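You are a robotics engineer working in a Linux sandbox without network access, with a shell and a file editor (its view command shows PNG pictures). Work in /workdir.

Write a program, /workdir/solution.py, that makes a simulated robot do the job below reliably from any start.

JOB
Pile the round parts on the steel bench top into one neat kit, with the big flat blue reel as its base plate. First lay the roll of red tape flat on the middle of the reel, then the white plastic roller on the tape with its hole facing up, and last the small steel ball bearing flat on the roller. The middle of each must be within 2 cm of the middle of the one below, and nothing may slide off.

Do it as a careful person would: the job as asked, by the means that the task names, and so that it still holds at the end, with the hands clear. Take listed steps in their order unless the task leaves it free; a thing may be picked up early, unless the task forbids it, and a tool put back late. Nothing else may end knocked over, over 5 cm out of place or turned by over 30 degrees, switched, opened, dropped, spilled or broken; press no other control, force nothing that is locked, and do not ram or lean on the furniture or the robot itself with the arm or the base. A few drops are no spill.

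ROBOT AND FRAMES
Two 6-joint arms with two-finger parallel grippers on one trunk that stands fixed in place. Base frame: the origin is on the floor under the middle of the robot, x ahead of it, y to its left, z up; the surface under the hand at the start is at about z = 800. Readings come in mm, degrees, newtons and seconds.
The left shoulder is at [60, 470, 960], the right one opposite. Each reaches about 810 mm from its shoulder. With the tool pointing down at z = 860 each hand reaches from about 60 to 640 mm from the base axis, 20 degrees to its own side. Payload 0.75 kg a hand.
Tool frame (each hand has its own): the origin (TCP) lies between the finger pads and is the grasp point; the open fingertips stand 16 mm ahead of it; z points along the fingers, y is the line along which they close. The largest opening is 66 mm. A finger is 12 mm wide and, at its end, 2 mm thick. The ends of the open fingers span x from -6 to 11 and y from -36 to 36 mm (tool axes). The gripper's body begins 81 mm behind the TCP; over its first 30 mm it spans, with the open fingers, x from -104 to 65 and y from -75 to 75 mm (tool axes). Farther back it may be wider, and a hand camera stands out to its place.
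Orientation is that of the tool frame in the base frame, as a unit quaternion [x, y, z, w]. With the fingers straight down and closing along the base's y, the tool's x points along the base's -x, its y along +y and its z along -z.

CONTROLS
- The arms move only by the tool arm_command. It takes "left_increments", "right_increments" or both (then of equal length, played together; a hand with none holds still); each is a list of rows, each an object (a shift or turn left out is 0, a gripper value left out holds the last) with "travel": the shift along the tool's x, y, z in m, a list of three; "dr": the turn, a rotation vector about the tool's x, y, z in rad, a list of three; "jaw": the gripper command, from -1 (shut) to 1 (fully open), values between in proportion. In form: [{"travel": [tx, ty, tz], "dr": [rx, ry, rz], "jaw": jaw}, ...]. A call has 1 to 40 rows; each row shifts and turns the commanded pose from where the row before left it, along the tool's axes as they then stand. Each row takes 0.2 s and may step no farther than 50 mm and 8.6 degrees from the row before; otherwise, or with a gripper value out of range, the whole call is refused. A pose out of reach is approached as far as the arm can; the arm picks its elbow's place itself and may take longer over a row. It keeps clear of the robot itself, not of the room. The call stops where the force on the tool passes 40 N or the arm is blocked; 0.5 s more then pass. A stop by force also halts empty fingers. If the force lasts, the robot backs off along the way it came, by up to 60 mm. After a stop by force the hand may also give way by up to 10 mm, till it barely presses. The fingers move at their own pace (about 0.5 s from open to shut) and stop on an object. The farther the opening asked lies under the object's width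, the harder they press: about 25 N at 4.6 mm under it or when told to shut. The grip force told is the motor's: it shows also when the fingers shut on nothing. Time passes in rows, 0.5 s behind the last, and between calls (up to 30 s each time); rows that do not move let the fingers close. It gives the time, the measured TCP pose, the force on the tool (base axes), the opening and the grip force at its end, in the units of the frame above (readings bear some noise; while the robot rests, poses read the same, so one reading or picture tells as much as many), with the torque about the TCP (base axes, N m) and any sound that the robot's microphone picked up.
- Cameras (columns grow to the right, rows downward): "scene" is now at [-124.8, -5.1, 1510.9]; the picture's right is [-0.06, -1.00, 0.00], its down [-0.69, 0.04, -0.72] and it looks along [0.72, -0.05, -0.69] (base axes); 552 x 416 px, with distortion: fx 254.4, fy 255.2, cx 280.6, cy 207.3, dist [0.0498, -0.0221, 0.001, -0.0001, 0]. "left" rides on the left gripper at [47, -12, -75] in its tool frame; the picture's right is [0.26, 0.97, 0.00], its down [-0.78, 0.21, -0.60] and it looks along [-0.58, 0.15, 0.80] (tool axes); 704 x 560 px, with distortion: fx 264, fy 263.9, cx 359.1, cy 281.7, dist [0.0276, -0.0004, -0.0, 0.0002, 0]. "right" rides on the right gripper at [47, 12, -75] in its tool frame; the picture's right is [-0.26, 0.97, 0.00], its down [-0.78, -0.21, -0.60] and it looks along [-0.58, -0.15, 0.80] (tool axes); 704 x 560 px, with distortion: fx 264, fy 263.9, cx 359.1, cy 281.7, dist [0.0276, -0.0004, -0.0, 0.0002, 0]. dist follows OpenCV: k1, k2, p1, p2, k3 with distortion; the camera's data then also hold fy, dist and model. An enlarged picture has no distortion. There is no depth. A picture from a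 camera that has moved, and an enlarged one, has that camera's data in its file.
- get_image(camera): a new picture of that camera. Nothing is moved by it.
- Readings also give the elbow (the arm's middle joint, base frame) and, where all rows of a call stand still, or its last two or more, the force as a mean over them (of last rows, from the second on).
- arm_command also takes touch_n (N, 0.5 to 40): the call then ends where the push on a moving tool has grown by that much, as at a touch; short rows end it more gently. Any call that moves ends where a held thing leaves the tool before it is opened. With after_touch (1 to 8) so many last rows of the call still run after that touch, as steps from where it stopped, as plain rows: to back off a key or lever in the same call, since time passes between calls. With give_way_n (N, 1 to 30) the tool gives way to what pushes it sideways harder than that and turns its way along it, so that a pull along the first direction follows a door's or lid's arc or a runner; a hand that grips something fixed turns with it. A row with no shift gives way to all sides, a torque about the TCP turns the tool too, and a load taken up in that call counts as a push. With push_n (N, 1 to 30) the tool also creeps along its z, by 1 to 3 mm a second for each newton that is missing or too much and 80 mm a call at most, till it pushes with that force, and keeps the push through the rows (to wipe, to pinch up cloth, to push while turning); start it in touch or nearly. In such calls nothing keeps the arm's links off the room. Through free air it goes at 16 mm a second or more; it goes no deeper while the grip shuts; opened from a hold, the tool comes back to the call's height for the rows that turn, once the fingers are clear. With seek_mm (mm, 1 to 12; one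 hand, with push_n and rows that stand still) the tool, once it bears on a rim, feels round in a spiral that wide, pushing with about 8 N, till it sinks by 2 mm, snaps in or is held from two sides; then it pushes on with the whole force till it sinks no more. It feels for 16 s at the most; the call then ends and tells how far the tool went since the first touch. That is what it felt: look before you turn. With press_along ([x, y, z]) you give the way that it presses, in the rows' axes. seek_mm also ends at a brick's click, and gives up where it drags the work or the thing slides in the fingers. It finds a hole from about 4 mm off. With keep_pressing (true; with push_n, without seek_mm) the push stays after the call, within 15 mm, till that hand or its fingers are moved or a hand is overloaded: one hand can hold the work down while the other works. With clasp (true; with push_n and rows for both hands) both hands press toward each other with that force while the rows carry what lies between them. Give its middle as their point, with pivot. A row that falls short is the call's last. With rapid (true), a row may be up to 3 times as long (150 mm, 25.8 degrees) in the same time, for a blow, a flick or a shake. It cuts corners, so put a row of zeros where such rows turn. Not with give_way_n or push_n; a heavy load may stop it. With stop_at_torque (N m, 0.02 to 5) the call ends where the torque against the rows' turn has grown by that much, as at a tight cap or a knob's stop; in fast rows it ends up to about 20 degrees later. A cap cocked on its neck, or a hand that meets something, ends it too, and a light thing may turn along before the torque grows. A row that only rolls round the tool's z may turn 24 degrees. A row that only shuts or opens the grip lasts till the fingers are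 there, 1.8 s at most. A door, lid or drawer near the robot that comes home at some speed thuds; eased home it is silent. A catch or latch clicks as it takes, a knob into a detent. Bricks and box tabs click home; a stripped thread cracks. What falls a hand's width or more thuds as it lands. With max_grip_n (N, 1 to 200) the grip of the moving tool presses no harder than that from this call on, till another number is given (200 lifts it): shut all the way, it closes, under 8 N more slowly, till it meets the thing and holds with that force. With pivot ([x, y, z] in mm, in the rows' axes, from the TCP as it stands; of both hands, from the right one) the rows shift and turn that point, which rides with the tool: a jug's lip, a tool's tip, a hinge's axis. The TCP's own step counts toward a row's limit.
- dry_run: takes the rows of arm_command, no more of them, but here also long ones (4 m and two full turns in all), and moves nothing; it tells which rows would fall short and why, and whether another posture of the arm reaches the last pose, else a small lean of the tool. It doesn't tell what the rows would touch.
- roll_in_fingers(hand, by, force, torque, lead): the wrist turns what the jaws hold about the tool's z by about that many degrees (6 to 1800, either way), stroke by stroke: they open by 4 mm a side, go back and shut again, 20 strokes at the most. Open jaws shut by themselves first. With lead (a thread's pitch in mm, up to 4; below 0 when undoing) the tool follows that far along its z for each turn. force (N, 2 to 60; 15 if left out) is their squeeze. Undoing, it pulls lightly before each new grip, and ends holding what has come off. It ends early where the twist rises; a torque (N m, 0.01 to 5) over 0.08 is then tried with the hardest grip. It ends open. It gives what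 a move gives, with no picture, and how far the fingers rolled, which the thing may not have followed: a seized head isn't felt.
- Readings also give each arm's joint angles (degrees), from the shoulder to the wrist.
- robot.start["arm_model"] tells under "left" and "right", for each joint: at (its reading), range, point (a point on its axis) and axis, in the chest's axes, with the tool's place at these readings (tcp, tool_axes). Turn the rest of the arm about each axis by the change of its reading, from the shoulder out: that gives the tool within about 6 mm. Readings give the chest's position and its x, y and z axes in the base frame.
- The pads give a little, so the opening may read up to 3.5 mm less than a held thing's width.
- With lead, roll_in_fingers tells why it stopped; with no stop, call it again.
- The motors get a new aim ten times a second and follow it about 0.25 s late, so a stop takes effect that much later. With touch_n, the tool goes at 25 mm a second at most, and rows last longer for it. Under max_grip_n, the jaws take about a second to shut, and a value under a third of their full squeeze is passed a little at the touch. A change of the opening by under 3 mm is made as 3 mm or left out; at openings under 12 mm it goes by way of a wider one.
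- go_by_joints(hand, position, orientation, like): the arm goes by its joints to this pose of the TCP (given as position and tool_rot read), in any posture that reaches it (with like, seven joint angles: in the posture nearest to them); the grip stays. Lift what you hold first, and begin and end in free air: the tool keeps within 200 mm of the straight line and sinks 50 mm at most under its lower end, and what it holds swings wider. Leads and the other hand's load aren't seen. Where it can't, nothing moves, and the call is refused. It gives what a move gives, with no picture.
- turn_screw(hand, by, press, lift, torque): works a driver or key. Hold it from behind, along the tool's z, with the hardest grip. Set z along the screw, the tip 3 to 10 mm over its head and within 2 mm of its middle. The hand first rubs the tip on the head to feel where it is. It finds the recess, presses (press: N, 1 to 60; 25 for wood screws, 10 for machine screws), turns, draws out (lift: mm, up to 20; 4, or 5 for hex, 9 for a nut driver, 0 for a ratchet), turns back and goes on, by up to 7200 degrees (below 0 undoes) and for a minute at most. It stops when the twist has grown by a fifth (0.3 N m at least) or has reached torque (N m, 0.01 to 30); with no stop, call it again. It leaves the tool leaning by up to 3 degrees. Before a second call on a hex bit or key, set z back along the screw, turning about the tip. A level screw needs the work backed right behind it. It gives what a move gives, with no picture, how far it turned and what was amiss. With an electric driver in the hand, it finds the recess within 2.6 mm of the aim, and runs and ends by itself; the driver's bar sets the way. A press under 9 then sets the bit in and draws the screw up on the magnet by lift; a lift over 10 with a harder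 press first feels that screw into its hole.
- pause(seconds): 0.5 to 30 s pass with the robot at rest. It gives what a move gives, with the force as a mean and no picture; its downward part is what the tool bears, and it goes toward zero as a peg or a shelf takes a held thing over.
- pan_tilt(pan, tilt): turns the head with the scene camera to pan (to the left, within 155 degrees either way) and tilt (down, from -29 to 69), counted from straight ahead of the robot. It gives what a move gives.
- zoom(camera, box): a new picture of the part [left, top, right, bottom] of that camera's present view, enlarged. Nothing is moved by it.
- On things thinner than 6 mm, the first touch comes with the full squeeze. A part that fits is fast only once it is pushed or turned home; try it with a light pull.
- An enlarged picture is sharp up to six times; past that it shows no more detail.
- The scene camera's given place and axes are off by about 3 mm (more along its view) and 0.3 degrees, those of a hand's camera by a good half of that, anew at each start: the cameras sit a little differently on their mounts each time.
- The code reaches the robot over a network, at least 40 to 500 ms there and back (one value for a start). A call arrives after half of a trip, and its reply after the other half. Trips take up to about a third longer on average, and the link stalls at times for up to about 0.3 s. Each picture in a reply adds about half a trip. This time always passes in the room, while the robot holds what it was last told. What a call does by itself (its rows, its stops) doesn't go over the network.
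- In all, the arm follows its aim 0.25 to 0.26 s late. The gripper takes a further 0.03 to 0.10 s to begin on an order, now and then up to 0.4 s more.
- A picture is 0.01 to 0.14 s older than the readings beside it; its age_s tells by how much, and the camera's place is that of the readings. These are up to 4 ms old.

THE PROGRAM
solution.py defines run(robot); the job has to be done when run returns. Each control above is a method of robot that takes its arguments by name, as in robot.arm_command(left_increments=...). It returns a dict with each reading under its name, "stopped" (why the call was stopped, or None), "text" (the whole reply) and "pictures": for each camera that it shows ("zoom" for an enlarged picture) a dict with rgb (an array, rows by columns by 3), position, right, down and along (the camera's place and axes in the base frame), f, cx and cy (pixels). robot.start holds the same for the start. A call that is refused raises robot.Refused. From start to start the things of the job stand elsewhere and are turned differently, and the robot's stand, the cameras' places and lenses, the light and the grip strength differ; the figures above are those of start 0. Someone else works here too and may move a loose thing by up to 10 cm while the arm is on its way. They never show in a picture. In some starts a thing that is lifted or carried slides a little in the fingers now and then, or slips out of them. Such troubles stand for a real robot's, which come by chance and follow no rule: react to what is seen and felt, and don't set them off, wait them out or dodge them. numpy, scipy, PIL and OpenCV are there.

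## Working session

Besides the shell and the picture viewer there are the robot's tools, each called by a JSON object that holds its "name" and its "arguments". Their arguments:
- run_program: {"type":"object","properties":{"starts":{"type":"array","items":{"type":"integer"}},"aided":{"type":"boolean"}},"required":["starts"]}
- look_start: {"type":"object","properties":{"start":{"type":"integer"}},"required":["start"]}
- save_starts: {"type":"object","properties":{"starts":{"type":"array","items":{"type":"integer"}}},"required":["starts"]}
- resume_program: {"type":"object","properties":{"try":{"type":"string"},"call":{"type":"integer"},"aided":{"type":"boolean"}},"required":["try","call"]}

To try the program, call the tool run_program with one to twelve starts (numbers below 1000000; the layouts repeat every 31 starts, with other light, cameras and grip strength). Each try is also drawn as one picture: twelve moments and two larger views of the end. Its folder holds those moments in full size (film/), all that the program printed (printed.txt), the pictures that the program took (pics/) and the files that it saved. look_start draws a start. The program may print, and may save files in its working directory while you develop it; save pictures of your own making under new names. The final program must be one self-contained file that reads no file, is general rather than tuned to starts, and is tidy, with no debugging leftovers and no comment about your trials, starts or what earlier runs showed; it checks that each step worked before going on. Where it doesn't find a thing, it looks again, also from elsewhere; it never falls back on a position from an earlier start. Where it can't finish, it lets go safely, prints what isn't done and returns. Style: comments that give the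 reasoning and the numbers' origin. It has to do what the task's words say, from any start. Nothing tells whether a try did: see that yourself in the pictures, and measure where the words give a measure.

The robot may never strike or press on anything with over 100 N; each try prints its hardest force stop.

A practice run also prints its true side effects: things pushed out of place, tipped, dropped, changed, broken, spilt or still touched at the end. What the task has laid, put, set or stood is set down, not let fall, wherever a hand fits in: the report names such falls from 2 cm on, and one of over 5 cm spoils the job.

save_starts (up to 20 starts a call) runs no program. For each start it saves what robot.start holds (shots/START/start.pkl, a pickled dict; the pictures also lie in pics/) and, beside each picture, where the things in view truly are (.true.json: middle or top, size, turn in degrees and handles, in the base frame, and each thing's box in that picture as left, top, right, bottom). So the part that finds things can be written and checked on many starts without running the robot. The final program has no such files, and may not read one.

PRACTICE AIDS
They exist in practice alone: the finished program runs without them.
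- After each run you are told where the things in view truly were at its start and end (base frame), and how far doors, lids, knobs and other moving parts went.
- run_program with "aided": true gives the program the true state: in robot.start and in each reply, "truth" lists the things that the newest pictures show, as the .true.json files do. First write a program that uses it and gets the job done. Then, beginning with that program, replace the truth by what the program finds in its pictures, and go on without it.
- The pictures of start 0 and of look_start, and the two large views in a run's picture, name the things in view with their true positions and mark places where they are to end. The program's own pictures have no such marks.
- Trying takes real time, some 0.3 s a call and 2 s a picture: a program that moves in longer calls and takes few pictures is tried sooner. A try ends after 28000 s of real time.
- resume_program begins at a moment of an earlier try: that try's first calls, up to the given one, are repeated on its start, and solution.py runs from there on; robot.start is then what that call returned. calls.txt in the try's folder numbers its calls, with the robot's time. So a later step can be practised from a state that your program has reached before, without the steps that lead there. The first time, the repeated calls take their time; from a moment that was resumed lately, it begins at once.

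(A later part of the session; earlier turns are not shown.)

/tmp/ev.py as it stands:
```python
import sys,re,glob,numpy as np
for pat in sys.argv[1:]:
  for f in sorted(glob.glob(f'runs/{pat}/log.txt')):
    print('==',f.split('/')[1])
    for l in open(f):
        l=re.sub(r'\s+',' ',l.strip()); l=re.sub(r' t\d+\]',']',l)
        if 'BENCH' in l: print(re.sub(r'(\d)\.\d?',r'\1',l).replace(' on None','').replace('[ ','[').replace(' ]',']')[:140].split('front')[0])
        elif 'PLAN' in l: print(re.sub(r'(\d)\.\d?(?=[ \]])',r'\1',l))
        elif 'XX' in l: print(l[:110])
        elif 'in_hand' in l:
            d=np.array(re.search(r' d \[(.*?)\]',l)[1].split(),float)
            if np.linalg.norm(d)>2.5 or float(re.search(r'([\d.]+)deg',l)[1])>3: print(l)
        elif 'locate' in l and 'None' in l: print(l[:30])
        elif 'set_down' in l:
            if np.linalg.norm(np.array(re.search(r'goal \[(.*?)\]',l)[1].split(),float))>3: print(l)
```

```bash
cd /workdir && sed -n 1,380p solution.py
```

```text
"""Pile tape, roller and bearing on the reel.

The head camera surveys the bench and tells what is to be done next. The arm's readings are
millimetres and degrees off, while the gripper is only 4 mm wider than the tape, so every
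grasp and set-down is steered by the hand's own camera: the parts are cylinders of known
size, and one picture of their rims gives their place and the hand's true lean.
Lengths are in mm, in the base frame unless a name says otherwise.
"""
from collections import namedtuple

import cv2
import numpy as np
from scipy.spatial.transform import Rotation

BENCH = 800.0  # height of the bench top, from the robot's description
UP = np.array([0.0, 0.0, 1.0])


class Trouble(Exception):
    """A step did not work: the hands withdraw and the bench is surveyed anew."""


class Stuck(Exception):
    """An arm cannot be got out of the way, so the other must not go on either."""


def unit(v):
    return v / (np.linalg.norm(v, axis=-1, keepdims=True) + 1e-12)


def turn(rotvec):
    return Rotation.from_rotvec(rotvec).as_matrix()


def rotvec_of(matrix):
    return Rotation.from_matrix(matrix).as_rotvec()


def degrees_of(matrix):
    return np.degrees(np.linalg.norm(rotvec_of(matrix)))


def turn_between(a, b):
    """The smallest rotation that takes the unit vector a to b."""
    axis = np.cross(a, b)
    sine = np.linalg.norm(axis)
    return turn(axis / (sine + 1e-12) * np.arctan2(sine, a @ b))


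def apart(a, b):
    """Horizontal distance."""
    return np.linalg.norm((a - b)[..., :2], axis=-1)


def slope(axis):
    """Degrees between an axis and the vertical."""
    return np.degrees(np.arccos(np.clip(axis[2], -1, 1)))


# ---------------------------------------------------------------------------- the parts

# A circular edge of a part. It lies `far` below the top face on the side away from the camera
# and `near` below it on the camera's side (a silhouette changes to the bottom rim there; None:
# not usable). Going outward, the picture's `plane` rises (sign 1), falls (-1) or does either (0).
Rim = namedtuple('Rim', 'radius far near plane sign')
# The range of `plane` on a circle of the top face, as a share of the brightness there.
Tint = namedtuple('Tint', 'radius plane low high')
# tip_gap: the fingertips stay this far above the part's underside, and so pinch it about at
# its middle. pinch: the part's axis crosses the pads this far ahead of the TCP.
Part = namedtuple('Part', 'name radius height rims tints tip_gap pinch')
# The middle of a part's top face, and the direction in which that face looks.
Seen = namedtuple('Seen', 'top axis')

# All sizes were measured in enlarged pictures; each part's most telling rim comes first.
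REEL = Part('reel', 88.7, 12.0, (Rim(88.7, 0, 12, 'blue', -1),), (Tint(81, 'blue', 0.15, 9),), None, None)
# From close by only a part of the reel's edge shows, so there it is known by the hole in its hub.
HUB = REEL._replace(radius=6.5, rims=(Rim(6.5, 1, 0, 'blue', 1), *REEL.rims), tints=(Tint(12, 'blue', 0.1, 9),))
TAPE = Part('tape', 31.0, 19.0,
            (Rim(20.4, 0, 0, 'red', 1), Rim(17.25, 0, 0, 'light', 1), Rim(30.9, 0, 19, 'red', -1)),
            (Tint(26, 'red', 0.3, 9),), 4.0, 8.0)
ROLLER = Part('roller', 29.8, 30.0,
              (Rim(7.65, -3.9, -3.9, 'light', 1), Rim(19.75, -3.9, None, 'light', 0),
               Rim(29.8, 0, 0, 'light', 0), Rim(29.8, None, 30, 'light', 0)),
              (Tint(12.8, 'red', -0.07, 0.07), Tint(12.8, 'blue', -0.12, 0.12)), 9.0, 6.0)
BEARING = Part('bearing', 20.0, 12.0,
               (Rim(7.6, 0, 0, 'light', 1), Rim(14.7, 0, 0, 'red', -1), Rim(11.0, 0, 0, 'red', 1),
                Rim(19.9, 0, 12, 'light', 0)),
               (Tint(12.8, 'red', 0.06, 9), Tint(17.5, 'red', -9, 0.12)), 4.0, 11.0)
KIT = (REEL, TAPE, ROLLER, BEARING)

ANGLES = np.linspace(0, 2 * np.pi, 72, endpoint=False)
CIRCLE = np.stack([np.cos(ANGLES), np.sin(ANGLES), 0 * ANGLES], 1)


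# ---------------------------------------------------------------------------- pictures

class View:
    """A picture, split into brightness, redness and blueness, with its camera."""

    def __init__(self, picture):
        self.origin = np.array(picture['position'], float)
        self.axes = turn(rotvec_of(np.array([picture[k] for k in ('right', 'down', 'along')])))
        self.focal = np.array([picture['f'], picture.get('fy', picture['f'])])
        self.centre = np.array([picture['cx'], picture['cy']])
        self.distortion = picture.get('dist', np.zeros(5))
        rgb = cv2.GaussianBlur(np.asarray(picture['rgb'], np.float32), (0, 0), 0.8)
        self.size = np.array(rgb.shape[1::-1])
        # Most of what is neither dark, burnt out nor strongly coloured is the grey bench,
        # so its median colour is the camera's cast.
        some = rgb[::4, ::4].reshape(-1, 3)
        low, high = some.min(1), some.max(1)
        grey = some[(low > 0.72 * high) & (low > 50) & (high < 245)]
        if len(grey) > 100:
            rgb /= np.median(grey / grey.mean(1, keepdims=True), 0)
        r, g, b = cv2.split(rgb)
        self.planes = {'light': (r + g + b) / 3, 'red': r - g, 'blue': b - r}

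    def project(self, points):
        q = (points - self.origin) @ self.axes.T
        depth = np.maximum(q[..., 2], 1.0)
        x, y = np.clip(q[..., 0] / depth, -2, 2), np.clip(q[..., 1] / depth, -2, 2)
        k1, k2, p1, p2, k3 = self.distortion
        rr = x * x + y * y
        gain = 1 + rr * (k1 + rr * (k2 + rr * k3))
        xy = np.stack([x * gain + 2 * p1 * x * y + p2 * (rr + 2 * x * x),
                       y * gain + 2 * p2 * x * y + p1 * (rr + 2 * y * y)], -1)
        return xy * self.focal + self.centre

    def shows(self, pixels):
        return np.all((pixels >= 1) & (pixels <= self.size - 2), -1)

    def sample(self, plane, pixels):
        return cv2.remap(self.planes[plane], pixels.astype(np.float32), None, cv2.INTER_LINEAR,
                         borderMode=cv2.BORDER_REPLICATE)

    def at_height(self, point, z):
        """Where the line of sight through a point has the height z."""
        ray = point - self.origin
        return self.origin + ray * (z - self.origin[2]) / ray[2]


def find_edges(view, points, along, outward, plane, sign, reach):
    """Look across an outline, `reach` pixels to each side, for the edge that belongs to it.

    Gives the outline's normals in the picture, the edges' offsets along them and their weights.
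    """
    pixels = view.project(points)
    normal = unit(view.project(points + 0.2 * along) - pixels)[:, ::-1] * [1, -1]
    normal *= np.where(np.sum(normal * (view.project(points + 0.2 * outward) - pixels), 1) < 0, -1, 1)[:, None]
    steps = np.arange(-np.ceil(reach) - 1.5, np.ceil(reach) + 1.6, 0.5)
    lines = pixels[:, None] + steps[:, None] * normal[:, None]
    profile = view.sample(plane, lines)
    change = (profile[:, 4:] - profile[:, :-4]) / (view.sample('light', lines).max(1, keepdims=True) + 20)
    change = change * sign if sign else abs(change)
    before, here, after, at = change[:, :-2], change[:, 1:-1], change[:, 2:], steps[3:-3]
    peaks = here * ((here >= before) & (here > after))
    best = np.arange(len(points)), np.argmax(peaks * np.exp(-0.5 * (at / reach) ** 2), 1)
    curve = np.minimum(before[best] - 2 * here[best] + after[best], -1e-9)
    offset = at[best[1]] + np.clip(0.25 * (before[best] - after[best]) / curve, -0.5, 0.5)
    # Grain makes changes of up to about 2 % of the brightness; from 10 % on an edge is sure.
    weight = np.minimum(peaks[best] / 0.1, 1) * (peaks[best] > 0.025) * view.shows(pixels)
    return normal, offset, weight


def edge_step(view, points, moves, edges, spread, drift, reach):
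    """One robust least-squares step that brings an outline onto its edges.

    moves: how the points shift per unit of each unknown; spread: how far each unknown may be
    from its first guess; drift: how far it is by now. Gives the step and the misses in pixels.
    """
    normal, offset, weight = edges
    pixels = view.project(points)
    gain = np.stack([np.sum((view.project(points + 0.1 * m) - pixels) * normal, 1) / 0.1 for m in moves], 1)
    prior = 1 / np.asarray(spread, float) ** 2
    step = np.zeros(len(moves))
    for width in (reach / 2, reach / 3, reach / 4):
        trust = weight / (1 + ((offset - gain @ step) / max(width, 0.6)) ** 2) ** 2
        step = np.linalg.solve((gain.T * trust) @ gain + np.diag(prior), gain.T @ (trust * offset) - prior * drift)
    return step, np.where(weight > 0, abs(offset - gain @ step), np.inf)


def fit(view, rims, guess, spread, reaches=(6, 4, 3, 2, 1.5, 1, 1)):
    """Fit a part's rims to a picture; spread is (mm sideways, mm in height, degrees of tilt).

    Gives the pose and, for each rim, the share of it in the picture that lies on an edge.
    """
    top, axis = guess
    for reach in reaches:
        frame = turn_between(UP, axis)
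        per_mm = view.focal[0] / np.linalg.norm(top - view.origin)
        pixels = max(2.5, reach * per_mm)
        out, spokes, usable, edges = CIRCLE @ frame.T, [], [], []
        for rim in rims:
            facing = out @ (view.origin - top) > rim.radius
            usable.append(np.where(facing, rim.near is not None, rim.far is not None))
            spokes.append(rim.radius * out - np.where(facing, rim.near or 0, rim.far or 0)[:, None] * axis)
            edges.append(find_edges(view, top + spokes[-1], np.cross(axis, out), out, rim.plane, rim.sign, pixels))
        normal, offset, weight = (np.concatenate(e) for e in zip(*edges))
        every, sideways = np.vstack(spokes), frame.T[:2]
        moves = [*np.eye(3), *(np.cross(s, every) * np.radians(1) for s in sideways)]
        drift = np.r_[top - guess.top, np.degrees(sideways @ np.cross(guess.axis, axis))]
        step, miss = edge_step(view, top + every, moves, (normal, offset, weight * np.concatenate(usable)),
                               np.repeat(spread, (2, 1, 2)), drift, pixels)
        top, axis = top + step[:3], turn(np.radians(step[3:]) @ sideways) @ axis
    hits = np.sum(miss.reshape(len(rims), -1) < max(1.0, 0.35 * per_mm), 1)
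    shown = np.sum(view.shows(view.project(top + np.array(spokes))) & usable, 1)
    return Seen(top, axis), hits / np.maximum(shown, np.sum(usable, 1) / 2 + 1)


def ring_search(view, part, around, span):
    """Places in the plane of `around`, within span, whose edges run like the part's top face."""
    cell = 3.0 if part is REEL else 1.0
    counts = ((np.broadcast_to(span, 2) + part.radius) / cell).astype(int) + 4
    x, y = np.meshgrid(*(np.arange(-n, n + 1) * cell for n in counts), indexing='ij')
    grid = around.top + np.stack([x, y, 0 * x], -1) @ turn_between(UP, around.axis).T
    pixels = view.project(grid - part.rims[0].far * around.axis)
    grain = 0.025 * (cv2.dilate(view.sample('light', pixels), np.ones((5, 5))) + 20)
    rims = [rim for rim in part.rims if rim.sign and rim.radius <= part.radius]
    score = np.zeros(x.shape, np.float32)
    for rim in rims:
        # Gradients are scaled to unit length, so a whole faint ring beats a piece of a strong one.
        gx, gy = np.gradient(cv2.GaussianBlur(view.sample(rim.plane, pixels), (0, 0), 0.9))
        scale = (view.shows(pixels) / np.sqrt(gx * gx + gy * gy + grain * grain)).astype(np.float32)
        n = int(rim.radius / cell) + 3
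        kx, ky = np.mgrid[-n:n + 1, -n:n + 1]
        rho = np.hypot(kx, ky) + 1e-6
        ring = np.exp(-0.5 * ((rho - rim.radius / cell) / 0.7) ** 2)
        ring *= rim.sign * rim.radius / (sum(r.radius for r in rims) * ring.sum() * rho)
        score += cv2.filter2D(gx * scale, -1, ring * kx) + cv2.filter2D(gy * scale, -1, ring * ky)
    peaks = (score == cv2.dilate(score, np.ones((11, 11)))) & np.all(abs(np.dstack([x, y])) <= span, -1)
    return [(score[peaks][i], Seen(grid[peaks][i], around.axis)) for i in np.argsort(-score[peaks])[:5]]


def has_colours(view, part, seen):
    def on_circle(plane, radius):
        middle = seen.top - part.rims[0].far * seen.axis
        pixels = view.project(middle + radius * CIRCLE @ turn_between(UP, seen.axis).T)
        return view.sample(plane, pixels[None])[0][view.shows(pixels)]

    for tint in part.tints:
        share = on_circle(tint.plane, tint.radius) / (on_circle('light', tint.radius) + 10)
        if np.sum((tint.low < share) & (share < tint.high)) <= 0.35 * len(share):
            return False
    # The roller's hole is dark.
    return part is not ROLLER or np.median(on_circle('light', 4)) < 0.6 * np.median(on_circle('light', 12))


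def recognise(view, part, guesses, spread, least):
    """The best fit from these guesses with the part's colours and at least that share of its rims, or None."""
    best = None
    for guess in guesses:
        seen, shares = fit(view, part.rims, guess, spread)
        # The reel is not quite round, and what lies on it may hide a piece of its edge.
        share = shares[0] + 0.25 if part is REEL else min(shares[0], shares.mean())
        if share > least and has_colours(view, part, seen):
            best, least = seen, share
    return best


def track(view, part, guesses, spread):
    """The best fit of a part that is known to be there, or None.

    From close by its top face is seen almost edge-on and in glare, so its outline has to do.
    """
    seen, shares = max((fit(view, part.rims, guess, spread) for guess in guesses), key=lambda f: f[1].mean())
    return seen if shares.mean() > 0.6 else None


def candidates(view, part, planes, span):
    """Guesses for a part that lies anywhere within span in one of these planes."""
    found = sorted((f for plane in planes for f in ring_search(view, part, plane, span)), key=lambda f: -f[0])
    return [guess for _, guess in found[:10]]


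def stitch(tiles):
    """Join enlarged pictures that lie side by side; they share the camera's place and axes."""
    first, last = tiles[0], tiles[-1]
    height, width = first['rgb'].shape[:2]
    total = int((width - 2 - last['cx']) * first['f'] / last['f'] + first['cx'])
    rgb = np.zeros((height - 2, total, 3), np.float32)
    for tile in tiles:
        k = first['f'] / tile['f']
        shift = np.array([[k, 0, first['cx'] - k * tile['cx']], [0, k, first['cy'] - k * tile['cy']]])
        warped = cv2.warpAffine(tile['rgb'].astype(np.float32), shift, (total, height - 2),
                                flags=cv2.INTER_CUBIC, borderMode=cv2.BORDER_REPLICATE)
        # A slow blend, lest a seam be taken for the edge of a thing.
        share = 1 if tile is first else np.clip((np.arange(total) - shift[0, 2]) / 16, 0, 1)[:, None]
        rgb += share * (warped - rgb)
    return View({**first, 'rgb': rgb})


# ---------------------------------------------------------------------------- the arms

UPPER_ARM, FOREARM, HAND = 306.0, 300.0, 200.0  # link lengths, from the arm model
POINTING_DOWN = np.diag([-1.0, 1.0, -1.0])
FULL_OPENING = 66.0
TRAVEL_HEIGHT = BENCH + 140  # an empty hand passes over the jars (66) and the full kit (76)
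FULL_STRETCH = 580.0  # from shoulder to wrist; 10 mm farther the shoulder is at the end of its range

# Edges of the right hand's open fingertips in the tool frame, as its camera sees them (the left
# hand's are mirrored): y, from (x, z), to (x, z), and the way out of the finger (x, z).
FINGER_EDGES = ((-33, (-1.96, 14.5), (-8.11, -14.5), (-1, 0)), (33, (-2.3, 12.5), (-4.73, -14.5), (-1, 0)),
                (-33, (0.11, 16.3), (6.61, 16.3), (0, 1)), (33, (1.11, 16.9), (7.11, 16.7), (0, 1)),
                (-36, (8.5, 14.5), (17.31, -14.5), (1, 0)), (36, (9.21, 12.5), (18.46, -14.5), (1, 0)))


def swing(azimuth, pitch=0.0):
    return turn([0, 0, azimuth]) @ turn([0, -pitch, 0])


class Arm:
    """One arm. A pose is (position, rotation matrix) of the TCP.

    `read` is the pose that the motors tell; `pose` is corrected by what the hand's camera saw.
    """

    def __init__(self, robot, side):
        self.robot, self.side = robot, side
        self.outward = 1 if side == 'left' else -1
        self.shoulder = np.array([60.0, 470.0 * self.outward, 960.0])
        self.note(robot.start)
        self.command = self.read
        self.bias = np.zeros(5)  # of each joint's friction band, see friction()
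        self.lean = np.eye(3)  # of the true tool against the read one, in the tool frame
        self.rise = 0.0  # of the true TCP over the read one
        self.camera_shift = np.zeros(3)  # of the true camera from the given one, in the tool frame
        self.failures = []  # (part, place, attitude) of each grasp or set-down that did not work

    def note(self, reply):
        self.read = (np.array(reply[self.side + '_position'], float),
                     Rotation.from_quat(reply[self.side + '_tool_rot']).as_matrix())
        self.width = reply[self.side + '_grip_width']

    @property
    def pose(self):
        return self.read[0] + self.rise * UP, self.read[1] @ self.lean

    def failed_at(self, part, place):
        return [attitude for what, where, attitude in self.failures if what is part and apart(where, place) < 25]

    # -- geometry

    def azimuth(self, point):
        return np.arctan2(point[1] - self.shoulder[1], point[0] - self.shoulder[0])

    def attitude(self, point, tilt, yaw=0.0):
        """Fingers tilted forward from straight down, and turned by yaw out of the arm's plane."""
        return swing(self.azimuth(point) + np.radians(yaw), np.radians(tilt)) @ POINTING_DOWN

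    def stretch(self, pose):
        """Distance from the shoulder to the wrist."""
        return np.linalg.norm(pose[0] - HAND * pose[1][:, 2] - self.shoulder)

    def eased(self, pose, most):
        """The pose, drawn in by that much at most where it is beyond the arm's full stretch."""
        short = np.clip(self.stretch(pose) - FULL_STRETCH, 0, most)
        return pose[0] - swing(self.azimuth(pose[0])) @ [short, 0, 0], pose[1]

    def skeleton(self, pose):
        """Angles, pivots and axes of the waist, shoulder, elbow, forearm roll and wrist."""
        tool = pose[1][:, 2]
        wrist = pose[0] - HAND * tool
        azimuth, out, up = self.azimuth(wrist), apart(wrist, self.shoulder), wrist[2] - self.shoulder[2]
        cosine = (out ** 2 + up ** 2 - UPPER_ARM ** 2 - FOREARM ** 2) / (2 * UPPER_ARM * FOREARM)
        bend = np.arccos(np.clip(cosine, -1, 1))
        rise = np.arctan2(up, out) + np.arctan2(FOREARM * np.sin(bend), UPPER_ARM + FOREARM * np.cos(bend))
        forearm, left, over = swing(azimuth, rise - bend).T
        roll, pitch = np.arctan2(tool @ left, -tool @ over), np.arccos(np.clip(tool @ forearm, -1, 1))
        return (np.array([azimuth, rise, -bend, roll, -pitch]),
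                (self.shoulder, self.shoulder, wrist - FOREARM * forearm, wrist, wrist),
                (UP, -left, -left, forearm, unit(np.cross(tool, forearm))))

    def joints(self, pose):
        return self.skeleton(pose)[0]

    def wrist_bend(self, pose):
        """Degrees by which the hand points below the forearm.

        Near 0 the forearm has to spin for every small turn of the hand, and the arm falls behind.
        """
```

```bash
cd /workdir && sed -n 380,720p solution.py
```

```text
        """
        roll, bend = self.joints(pose)[3:]
        return -np.degrees(bend) * np.cos(roll)

    def led(self, pose, lead):
        """The pose that these joint angles more would give."""
        position, rotation = pose
        for angle, pivot, axis in reversed(list(zip(lead, *self.skeleton(pose)[1:]))):
            spin = turn(angle * axis)
            position, rotation = pivot + spin @ (position - pivot), spin @ rotation
        return position, rotation

    def arc(self, start, goal, step):
        """Poses on an arc round the shoulder, eased in and out."""
        (p0, r0), (p1, r1) = start, goal
        a0, a1 = self.azimuth(p0), self.azimuth(p1)
        l0, l1 = (p0 - self.shoulder) @ swing(a0), (p1 - self.shoulder) @ swing(a1)
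        spin = rotvec_of(r0.T @ swing(a0 - a1) @ r1)
        degrees = np.degrees(np.linalg.norm(spin) + abs(a1 - a0))
        count = int(max(np.linalg.norm(p1 - p0) / step, degrees / 4.5)) + 2
        return [(self.shoulder + swing(a0 + s * (a1 - a0)) @ (l0 + s * (l1 - l0)),
                 swing(s * (a1 - a0)) @ r0 @ turn(s * spin))
                for s in 0.5 - 0.5 * np.cos(np.linspace(0, np.pi, count + 1)[1:])]

    def path(self, goal, step):
        """Read poses from here to a true one."""
        lean = rotvec_of(self.lean)
        lean[0] *= np.clip(self.wrist_bend(goal) / 10 - 0.8, 0, 1)  # too much to ask of a nearly straight wrist
        return self.arc(self.read, (goal[0] - self.rise * UP, goal[1] @ turn(-lean)), step)

    # -- moving

    def friction(self, pose):
        """Middle and half width of the band in which a joint's command may lie without moving it.

        Measured by moving to and fro at four reaches. Left alone, the shoulder's band would let
        the hand sag by up to 27 mm. The widths are taken a tenth short, so as not to overshoot.
        """
        reach = apart(pose[0], self.shoulder) / 1000
        return (np.radians([0, 3.24 * reach - 0.8, 0, 0, 0.18]) + self.bias,
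                0.9 * np.radians([0.14, 0.3 + 1.59 * reach, 0.5, 0.3, 0.24]))

    def send(self, commands):
        """Step the commanded pose through these poses."""
        rows = []
        for position, rotation in commands:
            p0, r0 = self.command
            spin = rotvec_of(r0.T @ rotation)
            # A row may hold 50 mm and 8.6 degrees.
            count = int(max(np.linalg.norm(position - p0) / 48, np.degrees(np.linalg.norm(spin)) / 8.3)) + 1
            rows += [{'travel': ((position - p0) @ r0 @ turn(spin * i / count) / count / 1000).tolist(),
                      'dr': (spin / count).tolist()} for i in range(count)]
            self.command = position, rotation
        for first in range(0, len(rows), 40):
            self.play(rows[first:first + 40])

    def play(self, rows):
        self.check(self.robot.arm_command(**{self.side + '_increments': rows}))

    def check(self, reply):
        self.note(reply)
        if reply['stopped'] or 'commanded pose is now' in reply['text']:
            self.command = self.read
            raise Trouble(f'the {self.side} arm {reply["stopped"] or "fell short"}')

    def follow(self, poses):
        """Move through read poses, each joint's command leading it by its friction."""
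        first = q = self.joints(self.read)
        lead, way, commands = self.joints(self.command) - q, np.zeros(5), []
        least = np.radians([0.04, 0.06, 0.12, 0.3, 0.12])  # about 0.5 mm at the TCP
        for pose in poses:
            centre, half = self.friction(pose)
            change = self.joints(pose) - q
            moving = abs(change) > least
            q, way = q + moving * change, np.where(moving, np.sign(change), way)
            lead = np.where(moving, centre + way * half, np.clip(lead, centre - half, centre + half))
            commands.append(self.led(pose, lead))
        self.send(commands)
        if np.linalg.norm(self.read[0] - poses[-1][0]) > 30:
            raise Trouble(f'the {self.side} arm did not get there')
        # The bands are learnt where they matter, but not from an arm that is at the end of its reach.
        at_work = apart(self.read[0], self.shoulder) > 305 or self.read[0][2] < TRAVEL_HEIGHT
        if at_work and self.stretch(poses[-1]) < FULL_STRETCH - 5:
            # A joint that has moved its way ends on the edge of its band, any other somewhere within it.
            last = self.joints(self.read)
            lag = self.joints(self.command) - last - centre
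            moved = way * (last - first) > 2 * least
            self.bias += np.where(moved, 0.6 * (lag - way * half), lag - np.clip(lag, -half / 0.9, half / 0.9))
            self.bias = np.clip(self.bias, -np.radians(1.5), np.radians(1.5))

    def go(self, position, rotation, step=22.0):
        self.follow(self.path((position, rotation), step))

    def jaw(self, opening):
        self.play([{'jaw': min(2 * opening / FULL_OPENING - 1, 1)}])

    @property
    def home(self):
        """Drawn in beside the bench's middle, out of the head camera's sight."""
        position = self.shoulder + [270, 40 * self.outward, 40]
        return position, self.attitude(position, 15)

    def inner(self, point):
        """Toward a point, but as near the shoulder as at home, where a swing meets nothing tall."""
        position = self.shoulder + swing(self.azimuth(point)) @ [300, 0, 0]
        return position, self.attitude(position, 15)

    def over(self, point):
        """At travel height over a point, and a little nearer so that the arm need not stretch more."""
        lift = max(TRAVEL_HEIGHT - point[2], 0)
        return point + swing(self.azimuth(point)) @ [-0.2 * lift, 0, lift]

    def reach_out(self, position, rotation):
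        self.go(*self.inner(position), step=30)
        self.go(self.over(position), rotation, step=30)
        self.go(position, rotation, step=14)

    def withdraw(self):
        position, rotation = self.pose
        if position[2] < TRAVEL_HEIGHT - 20:
            self.go(position - 8 * heading(rotation) + 40 * UP, rotation, step=9)
            self.go(self.over(self.pose[0]), rotation)
        self.jaw(FULL_OPENING)
        if apart(position, self.shoulder) > 320:
            self.go(*self.inner(position), step=30)
        self.go_home()

    def go_home(self):
        """This also sets the commanded pose, which the readings do not tell."""
        position, rotation = self.home
        try:
            reply = self.robot.go_by_joints(hand=self.side, position=position.tolist(),
                                            orientation=Rotation.from_matrix(rotation).as_quat().tolist(),
                                            like=self.robot.start[self.side + '_joint angles'])
        except self.robot.Refused as refusal:
            raise Trouble(f'the {self.side} arm finds no way home') from refusal
        self.command = position, rotation
        self.check(reply)

    # -- seeing

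    def view(self):
        """A picture of the hand's camera, placed by the corrected pose."""
        view = View(self.robot.get_image(camera=self.side)['pictures'][self.side])
        position, rotation = self.pose
        view.origin = position + rotation @ ((view.origin - self.read[0]) @ self.read[1] + self.camera_shift)
        view.axes = view.axes @ self.read[1] @ rotation.T
        if self.width > 65:
            self.align_camera(view)
        return view

    def align_camera(self, view):
        """The camera sits about 2 mm off its given place; the open fingers' outline tells how."""
        position, rotation = self.pose
        points, along, outward = [], [], []
        for y, start, end, out in FINGER_EDGES:
            line = np.insert(np.linspace(start, end, 12), 1, -self.outward * y, 1) @ rotation.T
            points.append(position + line)
            along.append(np.tile(unit(line[-1] - line[0]), (12, 1)))
            outward.append(np.tile(rotation @ np.insert(out, 1, 0), (12, 1)))
        points, along, outward = np.vstack(points), np.vstack(along), np.vstack(outward)
        shift = np.zeros(3)
        for reach in (9, 6, 4, 3, 2, 2):
            shifted = points - rotation @ shift
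            edges = find_edges(view, shifted, along, outward, 'light', 1, reach)
            step, miss = edge_step(view, shifted, -rotation.T, edges, (2, 2, 2), self.camera_shift + shift, reach)
            shift += step
        if np.mean(miss < 1) > 0.7:
            self.camera_shift += shift
            view.origin += rotation @ shift

    def locate(self, view, part, known, span):
        """Find a part within span of where it is known to be; gives its place as this arm has to aim at it.

        The height and slope of its top face are known, which tells the hand's true height and lean.
        """
        if span > 10:
            planes = [Seen(known.top + dz * UP, known.axis) for dz in (0, -10, 10)]
            part = HUB if part is REEL else part
            # The fingers hide up to a third of the rims.
            seen = recognise(view, part, candidates(view, part, planes, span), (15, 10, 4), 0.58)
        else:
            seen = track(view, part, [known], (15, 10, 4))
        if seen is None:
            return None
        position, rotation = self.pose
        fix = turn_between(seen.axis, known.axis)
        found = position + fix @ (seen.top - position)
        # Twice what the readings can be off in lean and height: beyond that it is something else.
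        if degrees_of(fix) > 12 or abs(found[2] - known.top[2]) > 24:
            return None
        if span <= 10 and np.linalg.norm(found - known.top) > span:
            return None
        self.lean = self.read[1].T @ fix @ rotation
        self.rise += known.top[2] - found[2]
        return Seen(np.r_[found[:2], known.top[2]], known.axis)


def heading(rotation):
    """The level direction, square to the jaws' line, in which a hand points."""
    return unit(np.cross(rotation[:, 1], UP))


# ---------------------------------------------------------------------------- the bench

MAP_CORNER, MAP_CELL, MAP_SHAPE = np.array([272.0, -560.0]), 4.0, (132, 281)  # all that the arms can reach


def photograph(robot):
    """The head camera's view of the bench, enlarged about three times."""
    wide = View(robot.get_image(camera='scene')['pictures']['scene'])
    corners = wide.project(np.array([[x, y, z] for x, z in ((270, BENCH), (800, BENCH + 60)) for y in (-560, 560)]))
    (left, top), (right, bottom) = np.maximum(corners.min(0), 0), np.minimum(corners.max(0), wide.size)
    broad = (bottom - top) * wide.size[0] / wide.size[1]
    lefts = np.linspace(left, right - broad, int(np.ceil((right - left) / (broad - 6))))
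    boxes = [[round(e) for e in (x, top, x + broad, bottom)] for x in lefts]
    return stitch([robot.zoom(camera='scene', box=box)['pictures']['zoom'] for box in boxes])


def kit_height(part):
    """Height of a part's top face in the finished kit."""
    return BENCH + sum(p.height for p in KIT[:KIT.index(part) + 1])


def lying_on(spot, part):
    return Seen(spot + part.height * UP, UP)


class Bench:
    """Where the parts lie, what each lies on, and how far each place is from anything else."""

    def __init__(self, view):
        self.view = view
        self.tops, self.supports, self.leaning = {}, {}, {}
        level = [Seen(np.array([530, 0, BENCH + z]), UP) for z in (20, 65)]
        visible = [self.search(part, level, (260, 560)) for part in KIT]
        for i, part in enumerate(KIT):
            if visible[i]:
                self.enter(view, part, visible[i])
            elif part is not REEL and not self.find_covered(part, [seen for seen in visible[i + 1:] if seen]):
                self.find_leaning(part)
        self.map_room()

    def search(self, part, planes, span):
        """From up here a free part shows over three quarters of its rims; clutter matches half at best."""
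        return recognise(self.view, part, candidates(self.view, part, planes, span), (20, 20, 6), 0.68)

    def enter(self, view, part, seen):
        """A part's size in the picture gives its height only to a centimetre: that merely picks the support."""
        height, foot = part.height, seen.top
        if slope(seen.axis) > 7:  # on the reel's edge a part leans by 11 degrees or more
            self.leaning[part] = seen.axis
            height = part.height * seen.axis[2] + part.radius * np.linalg.norm(seen.axis[:2])
            foot = seen.top + part.radius * unit(seen.axis * [1, 1, 0]) - part.height * seen.axis
        self.tops[part], self.supports[part] = view.at_height(seen.top, BENCH + height), None
        for support in KIT[:KIT.index(part)]:
            if support in self.tops:
                top = view.at_height(seen.top, self.tops[support][2] + height)
                if apart(foot + top - seen.top, self.tops[support]) < support.radius and abs(top - seen.top)[2] < 25:
                    self.tops[part], self.supports[part] = top, support

    def find_covered(self, part, above):
        """In the kit only a part's side shows; its foot is looked for under the parts above it."""
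        foot, fits = [Rim(part.radius, None, part.height, 'red', -1 if part is TAPE else 1)], []
        for upper in above:
            for height in (kit_height(p) for p in KIT[KIT.index(part) + 1:]):
                middle = np.r_[self.view.at_height(upper.top, height)[:2], kit_height(part)]
                if abs(height - upper.top[2]) < 20 and REEL in self.tops and apart(middle, self.tops[REEL]) < 60:
                    fits += [fit(self.view, foot, Seen(middle + shift, UP), (10, 0.01, 0.01), (10, 8, 6, 4, 3, 2))
                             for shift in (0, *(15 * CIRCLE[::12]))]
        seen, share = max(fits, key=lambda f: f[1][0], default=(None, [0]))
        if share[0] > 0.6:
            self.tops[part], self.supports[part] = seen.top, KIT[KIT.index(part) - 1]
        return part in self.tops

    def find_leaning(self, part):
        """A part that has slipped out of the fingers may lean on another, by up to about 30 degrees."""
        planes = [Seen(np.array([x, y, BENCH + 35]), unit(UP + 0.4 * way))
                  for x in range(340, 741, 100) for y in range(-400, 401, 100) for way in CIRCLE[::9]]
        seen = self.search(part, planes, 55)
        if seen:
            self.enter(self.view, part, seen)

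    def map_room(self):
        """Distance to the nearest sharp edge that is not a part's; such a thing may be of any height."""
        light = np.log(cv2.GaussianBlur(self.view.planes['light'], (0, 0), 0.7) + 40)
        gx, gy = (np.int16(125 * cv2.Sobel(light, cv2.CV_32F, *order)) for order in ((1, 0), (0, 1)))
        # Outlines rise by over 4.5 % a pixel somewhere; reflections in the steel are softer.
        edges = cv2.Canny(gx, gy, 22, 45, L2gradient=True)
        for part in self.tops:
            top, axis = self.seen(part)
            rim = top + (part.radius + 8) * CIRCLE @ turn_between(UP, axis).T
            outline = self.view.project(np.vstack([rim, rim - (part.height + 8) * axis]))
            cv2.fillConvexPoly(edges, cv2.convexHull(np.int32(outline)), 0)
        cells = MAP_CORNER + MAP_CELL * np.moveaxis(np.indices(MAP_SHAPE), 0, -1)
        pixels = self.view.project(np.dstack([cells, np.full(MAP_SHAPE, BENCH)])).astype(np.float32)
        taken = cv2.remap(cv2.dilate(edges, np.ones((5, 5))), pixels, None, cv2.INTER_NEAREST) > 0
        # The bench's front edge runs along the whole map and is in nobody's way.
        rows = np.nonzero(taken[:MAP_SHAPE[0] // 4].mean(1) > 0.3)[0]
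        self.front = MAP_CORNER[0] + MAP_CELL * (rows.max() + 3 if len(rows) else 0)
        taken[cells[..., 0] < self.front] = False
        self.room = MAP_CELL * cv2.distanceTransform(np.uint8(~taken), cv2.DIST_L2, 5)

    def room_at(self, points):
        index = np.round((points[..., :2] - MAP_CORNER) / MAP_CELL).astype(int).clip(0, np.array(MAP_SHAPE) - 1)
        return self.room[index[..., 0], index[..., 1]]

    def seen(self, part):
        return Seen(self.tops[part], self.leaning.get(part, UP))

    def in_place(self, part):
        """12 mm leaves room for the survey's error within the 20 that the job allows."""
        below = KIT[KIT.index(part) - 1]
        return (below in self.tops and self.supports.get(part) is below and part not in self.leaning
                and apart(self.tops[part], self.tops[below]) < 12)


# ---------------------------------------------------------------------------- planning

PAD_X = 3.3  # the middle of the pads in the tool frame
FINGERTIP = np.array([8.3, 0.0, 16.4])  # their lowest corner when the hand is tilted
# The open hand as balls (x, y, z, radius in the tool frame): fingers, body, camera, mount, wrist.
HAND_BALLS = np.array([[x, side * y, z, radius] for side in (-1, 1) for x, y, z, radius in (
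    (3, 36, 11, 5), (4, 42, -10, 11), (4, 52, -45, 22), (0, 55, -96, 25), (0, 0, -96, 35),
    (50, 12, -80, 16), (-82, 0, -95, 28), (0, 0, -170, 45))], float)
# Beyond 46 degrees the camera would touch the bench; under 15 it sees too little of the grasp.
TILTS = (15, 22, 28, 34, 38, 42, 46)
YAWS = (0, -12, 12, -25, 25, -40, 40, -60, 60)
CLEARANCE = 24.0  # of a carried part: enough should it sink in the fingers, and no great fall should it slip out

Move = namedtuple('Move', 'cost arm part tilt pick_yaw place_yaw support spot')


def grasp_pose(arm, part, seen, tilt, yaw, back=0.0, up=0.0):
    """The pose in which the hand holds a part, or one that far behind and above it."""
    rotation = arm.attitude(seen.top, tilt, yaw)
    offset = -rotation @ [PAD_X, 0, part.pinch] - back * heading(rotation)
    offset[2] = up + part.tip_gap - part.height - (rotation @ FINGERTIP)[2]
    frame = turn_between(UP, seen.axis)
    # The pads reach 8 mm or more past the part's axis, so a part that far off is still held.
    return arm.eased((seen.top + frame @ offset, frame @ rotation), 6)
```

```bash
cd /workdir && sed -n 720,1048p solution.py
```

```text
    return arm.eased((seen.top + frame @ offset, frame @ rotation), 6)


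def pose_cost(bench, arm, part, seen, tilt, yaw):
    """How awkward it is to take or leave a part there; about 10 is still safe."""
    pose = position, rotation = grasp_pose(arm, part, seen, tilt, yaw)
    # From 545 mm on the elbow straightens, and past 575 its friction alone stops the arm.
    cost = (max(arm.stretch(pose) - 545, 0) / 8) ** 2 + (yaw / 30) ** 2 + ((tilt - 22) / 16) ** 2
    bend = arm.wrist_bend(pose)
    cost += (max(14 - bend, 0) / 3) ** 2 + 100 * (bend < 7 or slope(-rotation[:, 2]) > 50)
    balls = position + HAND_BALLS[:, :3] @ rotation.T
    balls, radii = np.vstack([balls, balls - 20 * heading(rotation) + 5 * UP]), np.tile(HAND_BALLS[:, 3], 2)
    cost += (max(22 - np.min(bench.room_at(balls) - radii), 0) / 10) ** 2
    cost += (max(BENCH + 4 - np.min(balls[:, 2] - radii), 0) / 1.5) ** 2
    for other, there in bench.tops.items():
        beneath = there[2] < seen.top[2] - part.height + 1 and apart(there, seen.top) < other.radius
        if other is not part and not beneath:
            beside, over = np.maximum(apart(balls, there) - other.radius, 0), np.maximum(balls[:, 2] - there[2], 0)
            cost += (max(12 - np.min(np.hypot(beside, over) - radii), 0) / 4) ** 2
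    # What has failed here is tried another way.
    for attitude in arm.failed_at(part, seen.top):
        cost += 5 * np.exp(-(degrees_of(attitude.T @ arm.attitude(seen.top, tilt, yaw)) / 20) ** 2)
    return cost


def free_spots(bench, part):
    """Bare places that both arms reach well, where one may leave a part for the other."""
    for x in range(380, 621, 30):
        for y in range(-240, 241, 30):
            spot = np.array([x, y, BENCH])
            if (x > bench.front + 45 and bench.room_at(spot) > part.radius + 25
                    and all(apart(spot, top) > part.radius + p.radius + 25 for p, top in bench.tops.items())):
                yield spot


def plan(bench, arms, part, support):
    """The next move that brings a part onto its support, or, with none, out of the way."""
    def options(seen):
        """For each arm and tilt the best (cost, yaw)."""
        return {(arm, tilt): min((pose_cost(bench, arm, part, seen, tilt, yaw), yaw) for yaw in YAWS)
                for arm in arms for tilt in TILTS}

    def between(picks, places, onto, spot, extra=0):
        return [Move(picks[arm, tilt][0] + cost + extra, arm, part, tilt, picks[arm, tilt][1], yaw, onto, spot)
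                for (arm, tilt), (cost, yaw) in places.items()]

    def best(moves):
        for move in sorted(moves, key=lambda m: m.cost):
            start = grasp_pose(move.arm, part, bench.seen(part), move.tilt, move.pick_yaw)
            goal = grasp_pose(move.arm, part, lying_on(move.spot, part), move.tilt, move.place_yaw)
            if move.cost < 80 and all(move.arm.wrist_bend(pose) > 6 for pose in move.arm.arc(start, goal, 40)):
                return move
        return None

    picks, moves = options(bench.seen(part)), []
    if support:
        places = options(lying_on(bench.tops[support], part))
        moves = between(picks, places, support, bench.tops[support])
    relay_cost = 7  # a second grasp and carry
    move = best(moves)
    if move is None or move.cost > relay_cost:
        for spot in free_spots(bench, part):
            there = options(lying_on(spot, part))
            rest = min(m.cost for m in between(there, places, support, None)) if support else 0
            moves += between(picks, there, None, spot, relay_cost + rest)
        move = best(moves)
    if move is None:
        raise Trouble(f'there is no safe way to move the {part.name}')
    return move


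# ---------------------------------------------------------------------------- taking and leaving

def holds(arm, part):
    """The pads give, so the opening reads up to 3.5 mm under the diameter."""
    return -7 < arm.width - 2 * part.radius < 2.5


def pick(bench, move):
    """Grasp a part across its diameter; gives where it was found.

    The fingers come down behind the part, where it is narrower, and then slide forward along it.
    Joints that keep their direction follow well, so every stage goes on down and forward.
    """
    arm, part, seen = move.arm, move.part, bench.seen(move.part)

    def goal(back, up):
        return grasp_pose(arm, part, seen, move.tilt, move.pick_yaw, back, up)

    def look(span):
        found = arm.locate(arm.view(), part, seen, span)
        if found is None and span >= 10:
            raise Trouble(f'the {part.name} is no longer where it was')
        return found or seen

    arm.reach_out(*goal(35, part.height + 30))
    # The readings are up to 30 mm off. A part that is farther off has been moved, unless a
    # second survey has shown it in the same place.
    seen = look(55 if arm.failed_at(part, seen.top) else 35)
    sideways = min((FULL_OPENING / 2 - part.radius) / 2, 3)
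    # back, up, how far a new look may move the aim (the lower the camera, the flatter and less
    # telling its view), and how far off the hand may be: forward, sideways, in height
    for back, up, span, slack in ((24, part.height + 6, 10, (6, 3, 5)), (15, 5, 3.5, (4, sideways, 3)),
                                  (0, 0, None, (2.5, 2.5, 1.8))):
        for _ in range(5):
            arm.go(*goal(back, up), step=7)
            seen = look(span) if span else seen
            position, rotation = goal(back, up)
            axes = np.array([np.cross(rotation[:, 1], seen.axis), rotation[:, 1], seen.axis])
            error = np.max(abs(axes @ (arm.pose[0] - position)) / slack)
            if error < 1:
                break
        if error > 2:
            raise Trouble(f'the hand does not settle at the {part.name}')
    arm.jaw(0)
    if not holds(arm, part):
        raise Trouble(f'the fingers missed the {part.name}')
    return seen


def in_tool_frame(arm, seen):
    position, rotation = arm.pose
    return Seen((seen.top - position) @ rotation, seen.axis @ rotation)


def in_hand(arm, view, part, held):
    """How the part sits in the fingers now; it may have slid."""
    if not holds(arm, part):
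        raise Trouble(f'the {part.name} slipped out of the fingers')
    position, rotation = arm.pose
    top, axis = position + rotation @ held.top, rotation @ held.axis
    # Between the pads it can only sink, shift ahead or back, and swivel about the jaws' line.
    guesses = [Seen(top - sink * UP, turn(np.radians(swivel) * rotation[:, 1]) @ axis)
               for sink in (0, 6, 12, 18) for swivel in (0, -12, 12)]
    seen = track(view, part, guesses + candidates(view, part, guesses[::3], 15), (6, 6, 8))
    if seen is None:
        raise Trouble(f'it is not clear how the {part.name} sits in the fingers')
    return in_tool_frame(arm, seen)


def leaving_pose(arm, part, held, spot, tilt, yaw):
    """The pose in which the held part stands on the spot, as level as the arm can make it."""
    rotation = arm.attitude(spot, tilt, yaw)
    fix = rotvec_of(turn_between(rotation @ held.axis, UP))
    for share in np.linspace(1, 0, 6):
        level = turn(share * fix) @ rotation
        pose = spot - level @ (held.top - part.height * held.axis), level
        if 8 < slope(-level[:, 2]) < 48 and arm.stretch(pose) < 570 and arm.wrist_bend(pose) > 7:
            break
    return arm.eased(pose, 8)


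def carry(bench, arm, part, held, goal):
    """Take the held part to a pose, clear of the bench and the other parts but no higher."""
    poses = arm.path(goal, 16)
    balls = np.vstack([HAND_BALLS, np.r_[held.top - part.height * held.axis, 0]])
    widths = np.r_[HAND_BALLS[:, 3], part.radius]
    lifts = np.zeros(len(poses))
    for i, (position, rotation) in enumerate(poses):
        points = position + arm.rise * UP + balls[:, :3] @ (rotation @ arm.lean).T
        floor = np.full(len(balls), BENCH)
        for other, top in bench.tops.items():
            if other is not part:
                floor = np.maximum(floor, top[2] * (apart(points, top) < other.radius + widths + 20))
        lifts[i] = np.max(floor + CLEARANCE + balls[:, 3] - points[:, 2])
    points = np.array([position for position, _ in poses])
    # Ramps of 35 degrees lead up to each rise and down from it.
    points[:, 2] = np.max(points[:, 2] + np.maximum(lifts, 0) - 0.7 * apart(points[:, None], points), 1)
    position, rotation = arm.pose
    arm.go(np.r_[position[:2], max(position[2], points[0, 2] + arm.rise)], rotation, step=8)
    arm.follow([(point, rotation) for point, (_, rotation) in zip(points, poses)])


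def set_down(arm, part, depth):
    """Lower the part till it stands, by that much at most, and let go.

    Friction hides a light touch in the force reading, but the arm is soft (0.8 N/mm): once the
    hand has stayed 4 mm behind its command, the part bears on its support with some 3 N.
    """
    behind = 0
    for _ in range(depth // 4):
        before = arm.read[0][2]
        arm.send([(arm.command[0] - down * UP, arm.command[1]) for down in (2, 4)])
        behind = max(behind + 4 - (before - arm.read[0][2]), 0)
        if behind > 4:
            break
    else:
        raise Trouble(f'the {part.name} met nothing to stand on')
    arm.send([(arm.command[0] + (behind + 2) * UP, arm.command[1])])
    # No wider than need be: a fingertip that rests on the support would drag that along.
    arm.jaw(2 * part.radius + 8)


def place(bench, move, held):
    """Bring the held part over its spot, and down to where set_down() begins to feel for it."""
    arm, part, support, spot = move.arm, move.part, move.support, move.spot

    def above(up, shift=0.0):
        return leaving_pose(arm, part, held, spot + shift + up * UP, move.tilt, move.place_yaw)

    if support:
        # The held part would hide its support, so that is first looked at from the side.
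        ahead = heading(above(0)[1])
        sideways = np.cross(UP, ahead) * np.sign(np.cross(UP, ahead) @ (arm.pose[0] - spot))
        for aside, back, up, span in ((65, 5, CLEARANCE + 2, 35), (55, 35, CLEARANCE + 15, 50)):
            carry(bench, arm, part, held, above(up, aside * sideways - back * ahead))
            view = arm.view()
            held = in_hand(arm, view, part, held)
            found = arm.locate(view, support, Seen(spot, UP), span)
            if found:
                spot = found.top
                break
        else:
            raise Trouble(f'the {support.name} is no longer where it was')
        arm.go(*above(CLEARANCE), step=10)
    else:
        carry(bench, arm, part, held, above(CLEARANCE))
    held = in_hand(arm, arm.view(), part, held)
    arm.go(*above(12), step=6)


def transfer(bench, move):
    """Move a part; if that fails while it is in the hand, it goes back to where it came from."""
    arm, part = move.arm, move.part
    held, where, yaw = None, bench.tops[part], move.pick_yaw
    try:
        seen = pick(bench, move)
        held, origin, offset = in_tool_frame(arm, seen), arm.pose, seen.top - where
        where, yaw = move.spot, move.place_yaw
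        # The arm's readings are off from the survey by about as much everywhere.
        bench.tops = {p: top + offset for p, top in bench.tops.items()}
        place(bench, move._replace(spot=move.spot + offset), held)
        set_down(arm, part, 48)
    except Trouble:
        arm.failures.append((part, where, arm.attitude(where, move.tilt, yaw)))
        if held and holds(arm, part):
            carry(bench, arm, part, held, (origin[0] + CLEARANCE * UP, origin[1]))
            arm.go(origin[0] + 16 * UP, origin[1], step=6)
            set_down(arm, part, 48)
        raise


def retire(arm, part=None):
    """Let go of the part, on whatever is under it, and take the arm out of the way."""
    for attempt in range(4):
        try:
            if part and holds(arm, part) and attempt == 0:
                set_down(arm, part, 120)
            if part and arm.width < 2 * part.radius + 3:
                arm.jaw(2 * part.radius + 8)
            return arm.withdraw()
        except Trouble as trouble:
            print(f'Withdrawing once more: {trouble}.')
    raise Stuck(f'the {arm.side} arm does not get out of the way')


# ---------------------------------------------------------------------------- the job

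def next_step(bench):
    """The part to move next and what it is to lie on (None: out of the way); None when all is done."""
    for below, part in zip(KIT, KIT[1:]):
        if not bench.in_place(part):
            # A later part that has come to lie on the reel or on another part is taken off first, top down.
            for later in reversed(KIT[KIT.index(part) + 1:]):
                if bench.supports.get(later) or later in bench.leaning:
                    return later, None
            return part, below
    return None


def look_for(bench, arms, part):
    """Search the bench with the hands' cameras, which see behind what hides a part from the head."""
    for arm in arms:
        try:
            for y, reach in ((300, 300), (300, 430), (0, 430), (0, 300)):
                way = swing(arm.azimuth([500, y * arm.outward]))
                position = arm.shoulder + way @ [reach, 0, 0]
                arm.reach_out(position, arm.attitude(position, 15))
                view = arm.view()
                planes = [Seen(np.r_[(position + way @ [130, 0, 0])[:2], BENCH + z], UP) for z in (10, 30, 55)]
                seen = recognise(view, part, candidates(view, part, planes, 190), (20, 20, 6), 0.65)
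                if seen:
                    # The slope that the part seems to have is the hand's own lean.
                    top = view.origin + turn_between(seen.axis, UP) @ (seen.top - view.origin)
                    bench.enter(view, part, Seen(top, UP))
                    bench.map_room()
                    return
        finally:
            retire(arm)
    raise Trouble(f'the {part.name} is not to be seen')


def pile_up(robot, arms):
    """Survey and move by turns till the kit stands or nothing more can be done; gives the last survey."""
    for arm in arms:
        try:
            arm.go_home()
        except Trouble:
            retire(arm)
    bench, dead_ends = Bench(photograph(robot)), 0
    # Three moves do it, or six if each part has to change hands; the rest is for mishaps.
    for _ in range(20):
        step, move = next_step(bench), None
        if step is None or dead_ends == 3:
            break
        try:
            for part in step:
                if part and part not in bench.tops:
                    look_for(bench, arms, part)
            move = plan(bench, arms, *step)
            transfer(bench, move)
        except Trouble as trouble:
            print(f'Once more: {trouble}.')
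        if move:
            retire(move.arm, move.part)
        bench, dead_ends = Bench(photograph(robot)), 0 if move else dead_ends + 1
    return bench


def run(robot):
    arms = [Arm(robot, side) for side in ('left', 'right')]
    robot.pan_tilt(pan=0, tilt=47)  # puts the bench's middle in the middle of the picture
    try:
        bench = pile_up(robot, arms)
    except Stuck as stuck:
        print(f'Giving up: {stuck}.')
        bench = Bench(photograph(robot))
    undone = [part.name for part in KIT[1:] if not bench.in_place(part)]
    print(f'Not in place: {", ".join(undone)}.' if undone else 'The kit is complete.')
```

```bash
cd /workdir && python3 /tmp/ev.py 021_start141 2>&1 | cut -c1-220 | head -40; cat /tmp/show.sh; ls | head -50
```

```text
== 021_start141
[7] BENCH reel [513 -54 812]; tape [671 -215 819]; roller [566 137 830]; bearing [486 -230 812]; 
[7] PLAN right tape cost 1 tilt 34 yaws 0 0 reel [513 -54 812 ]
[19] XX follow the right arm stopped in row 1 (right hand): the held thing left the tool; the commanded pose i
[29] BENCH reel [513 -54 812]; tape [672 -218 819]; roller [566 137 830]; bearing [486 -230 812]; 
[29] PLAN right tape cost 3 tilt 34 yaws 0 25 reel [513 -54 812 ]
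[42] locate reel None d None t
[54] set_down: off goal [1.7 2.5 3.1]
[63] BENCH reel [513 -54 812]; tape [515 -51 831] on reel; roller [566 137 830]; bearing [486 -230 812]; 
[63] PLAN left roller cost 6 tilt 46 yaws -40 0 tape [515 -51 831 ]
[94] BENCH reel [513 -54 812]; tape [515 -51 831] on reel; roller [518 -54 861] on tape; bearing [486 -230 812]; 
[94] PLAN right bearing cost 0 tilt 28 yaws 0 0 roller [518 -54 861 ]
[105] XX follow the right arm stopped in row 5 (right hand): the held thing left the tool; the commanded pose 
[115] BENCH reel [513 -54 812]; tape [515 -51 831] on reel; roller [518 -54 861] on tape; bearing [486 -230 812]; 
[115] PLAN right bearing cost 2 tilt 28 yaws 0 25 roller [518 -54 861 ]
[147] BENCH reel [513 -54 812]; tape [515 -51 831] on reel; roller [516 -54 861] on tape; bearing [517 -52 873] on roller; 
#!/bin/bash
awk -v a=$2 -v b=$3 '{n=substr($1,2)+0; if(n>=a&&n<=b) print}' /workdir/runs/$1/log.txt | grep -v "rec .* 0.68 " | sed 's/ ang .* F / F /; s/  */ /g; s/ cam .*//' | cut -c1-${4:-150}
dev
pics
runs
shots
solution.py
start0
```

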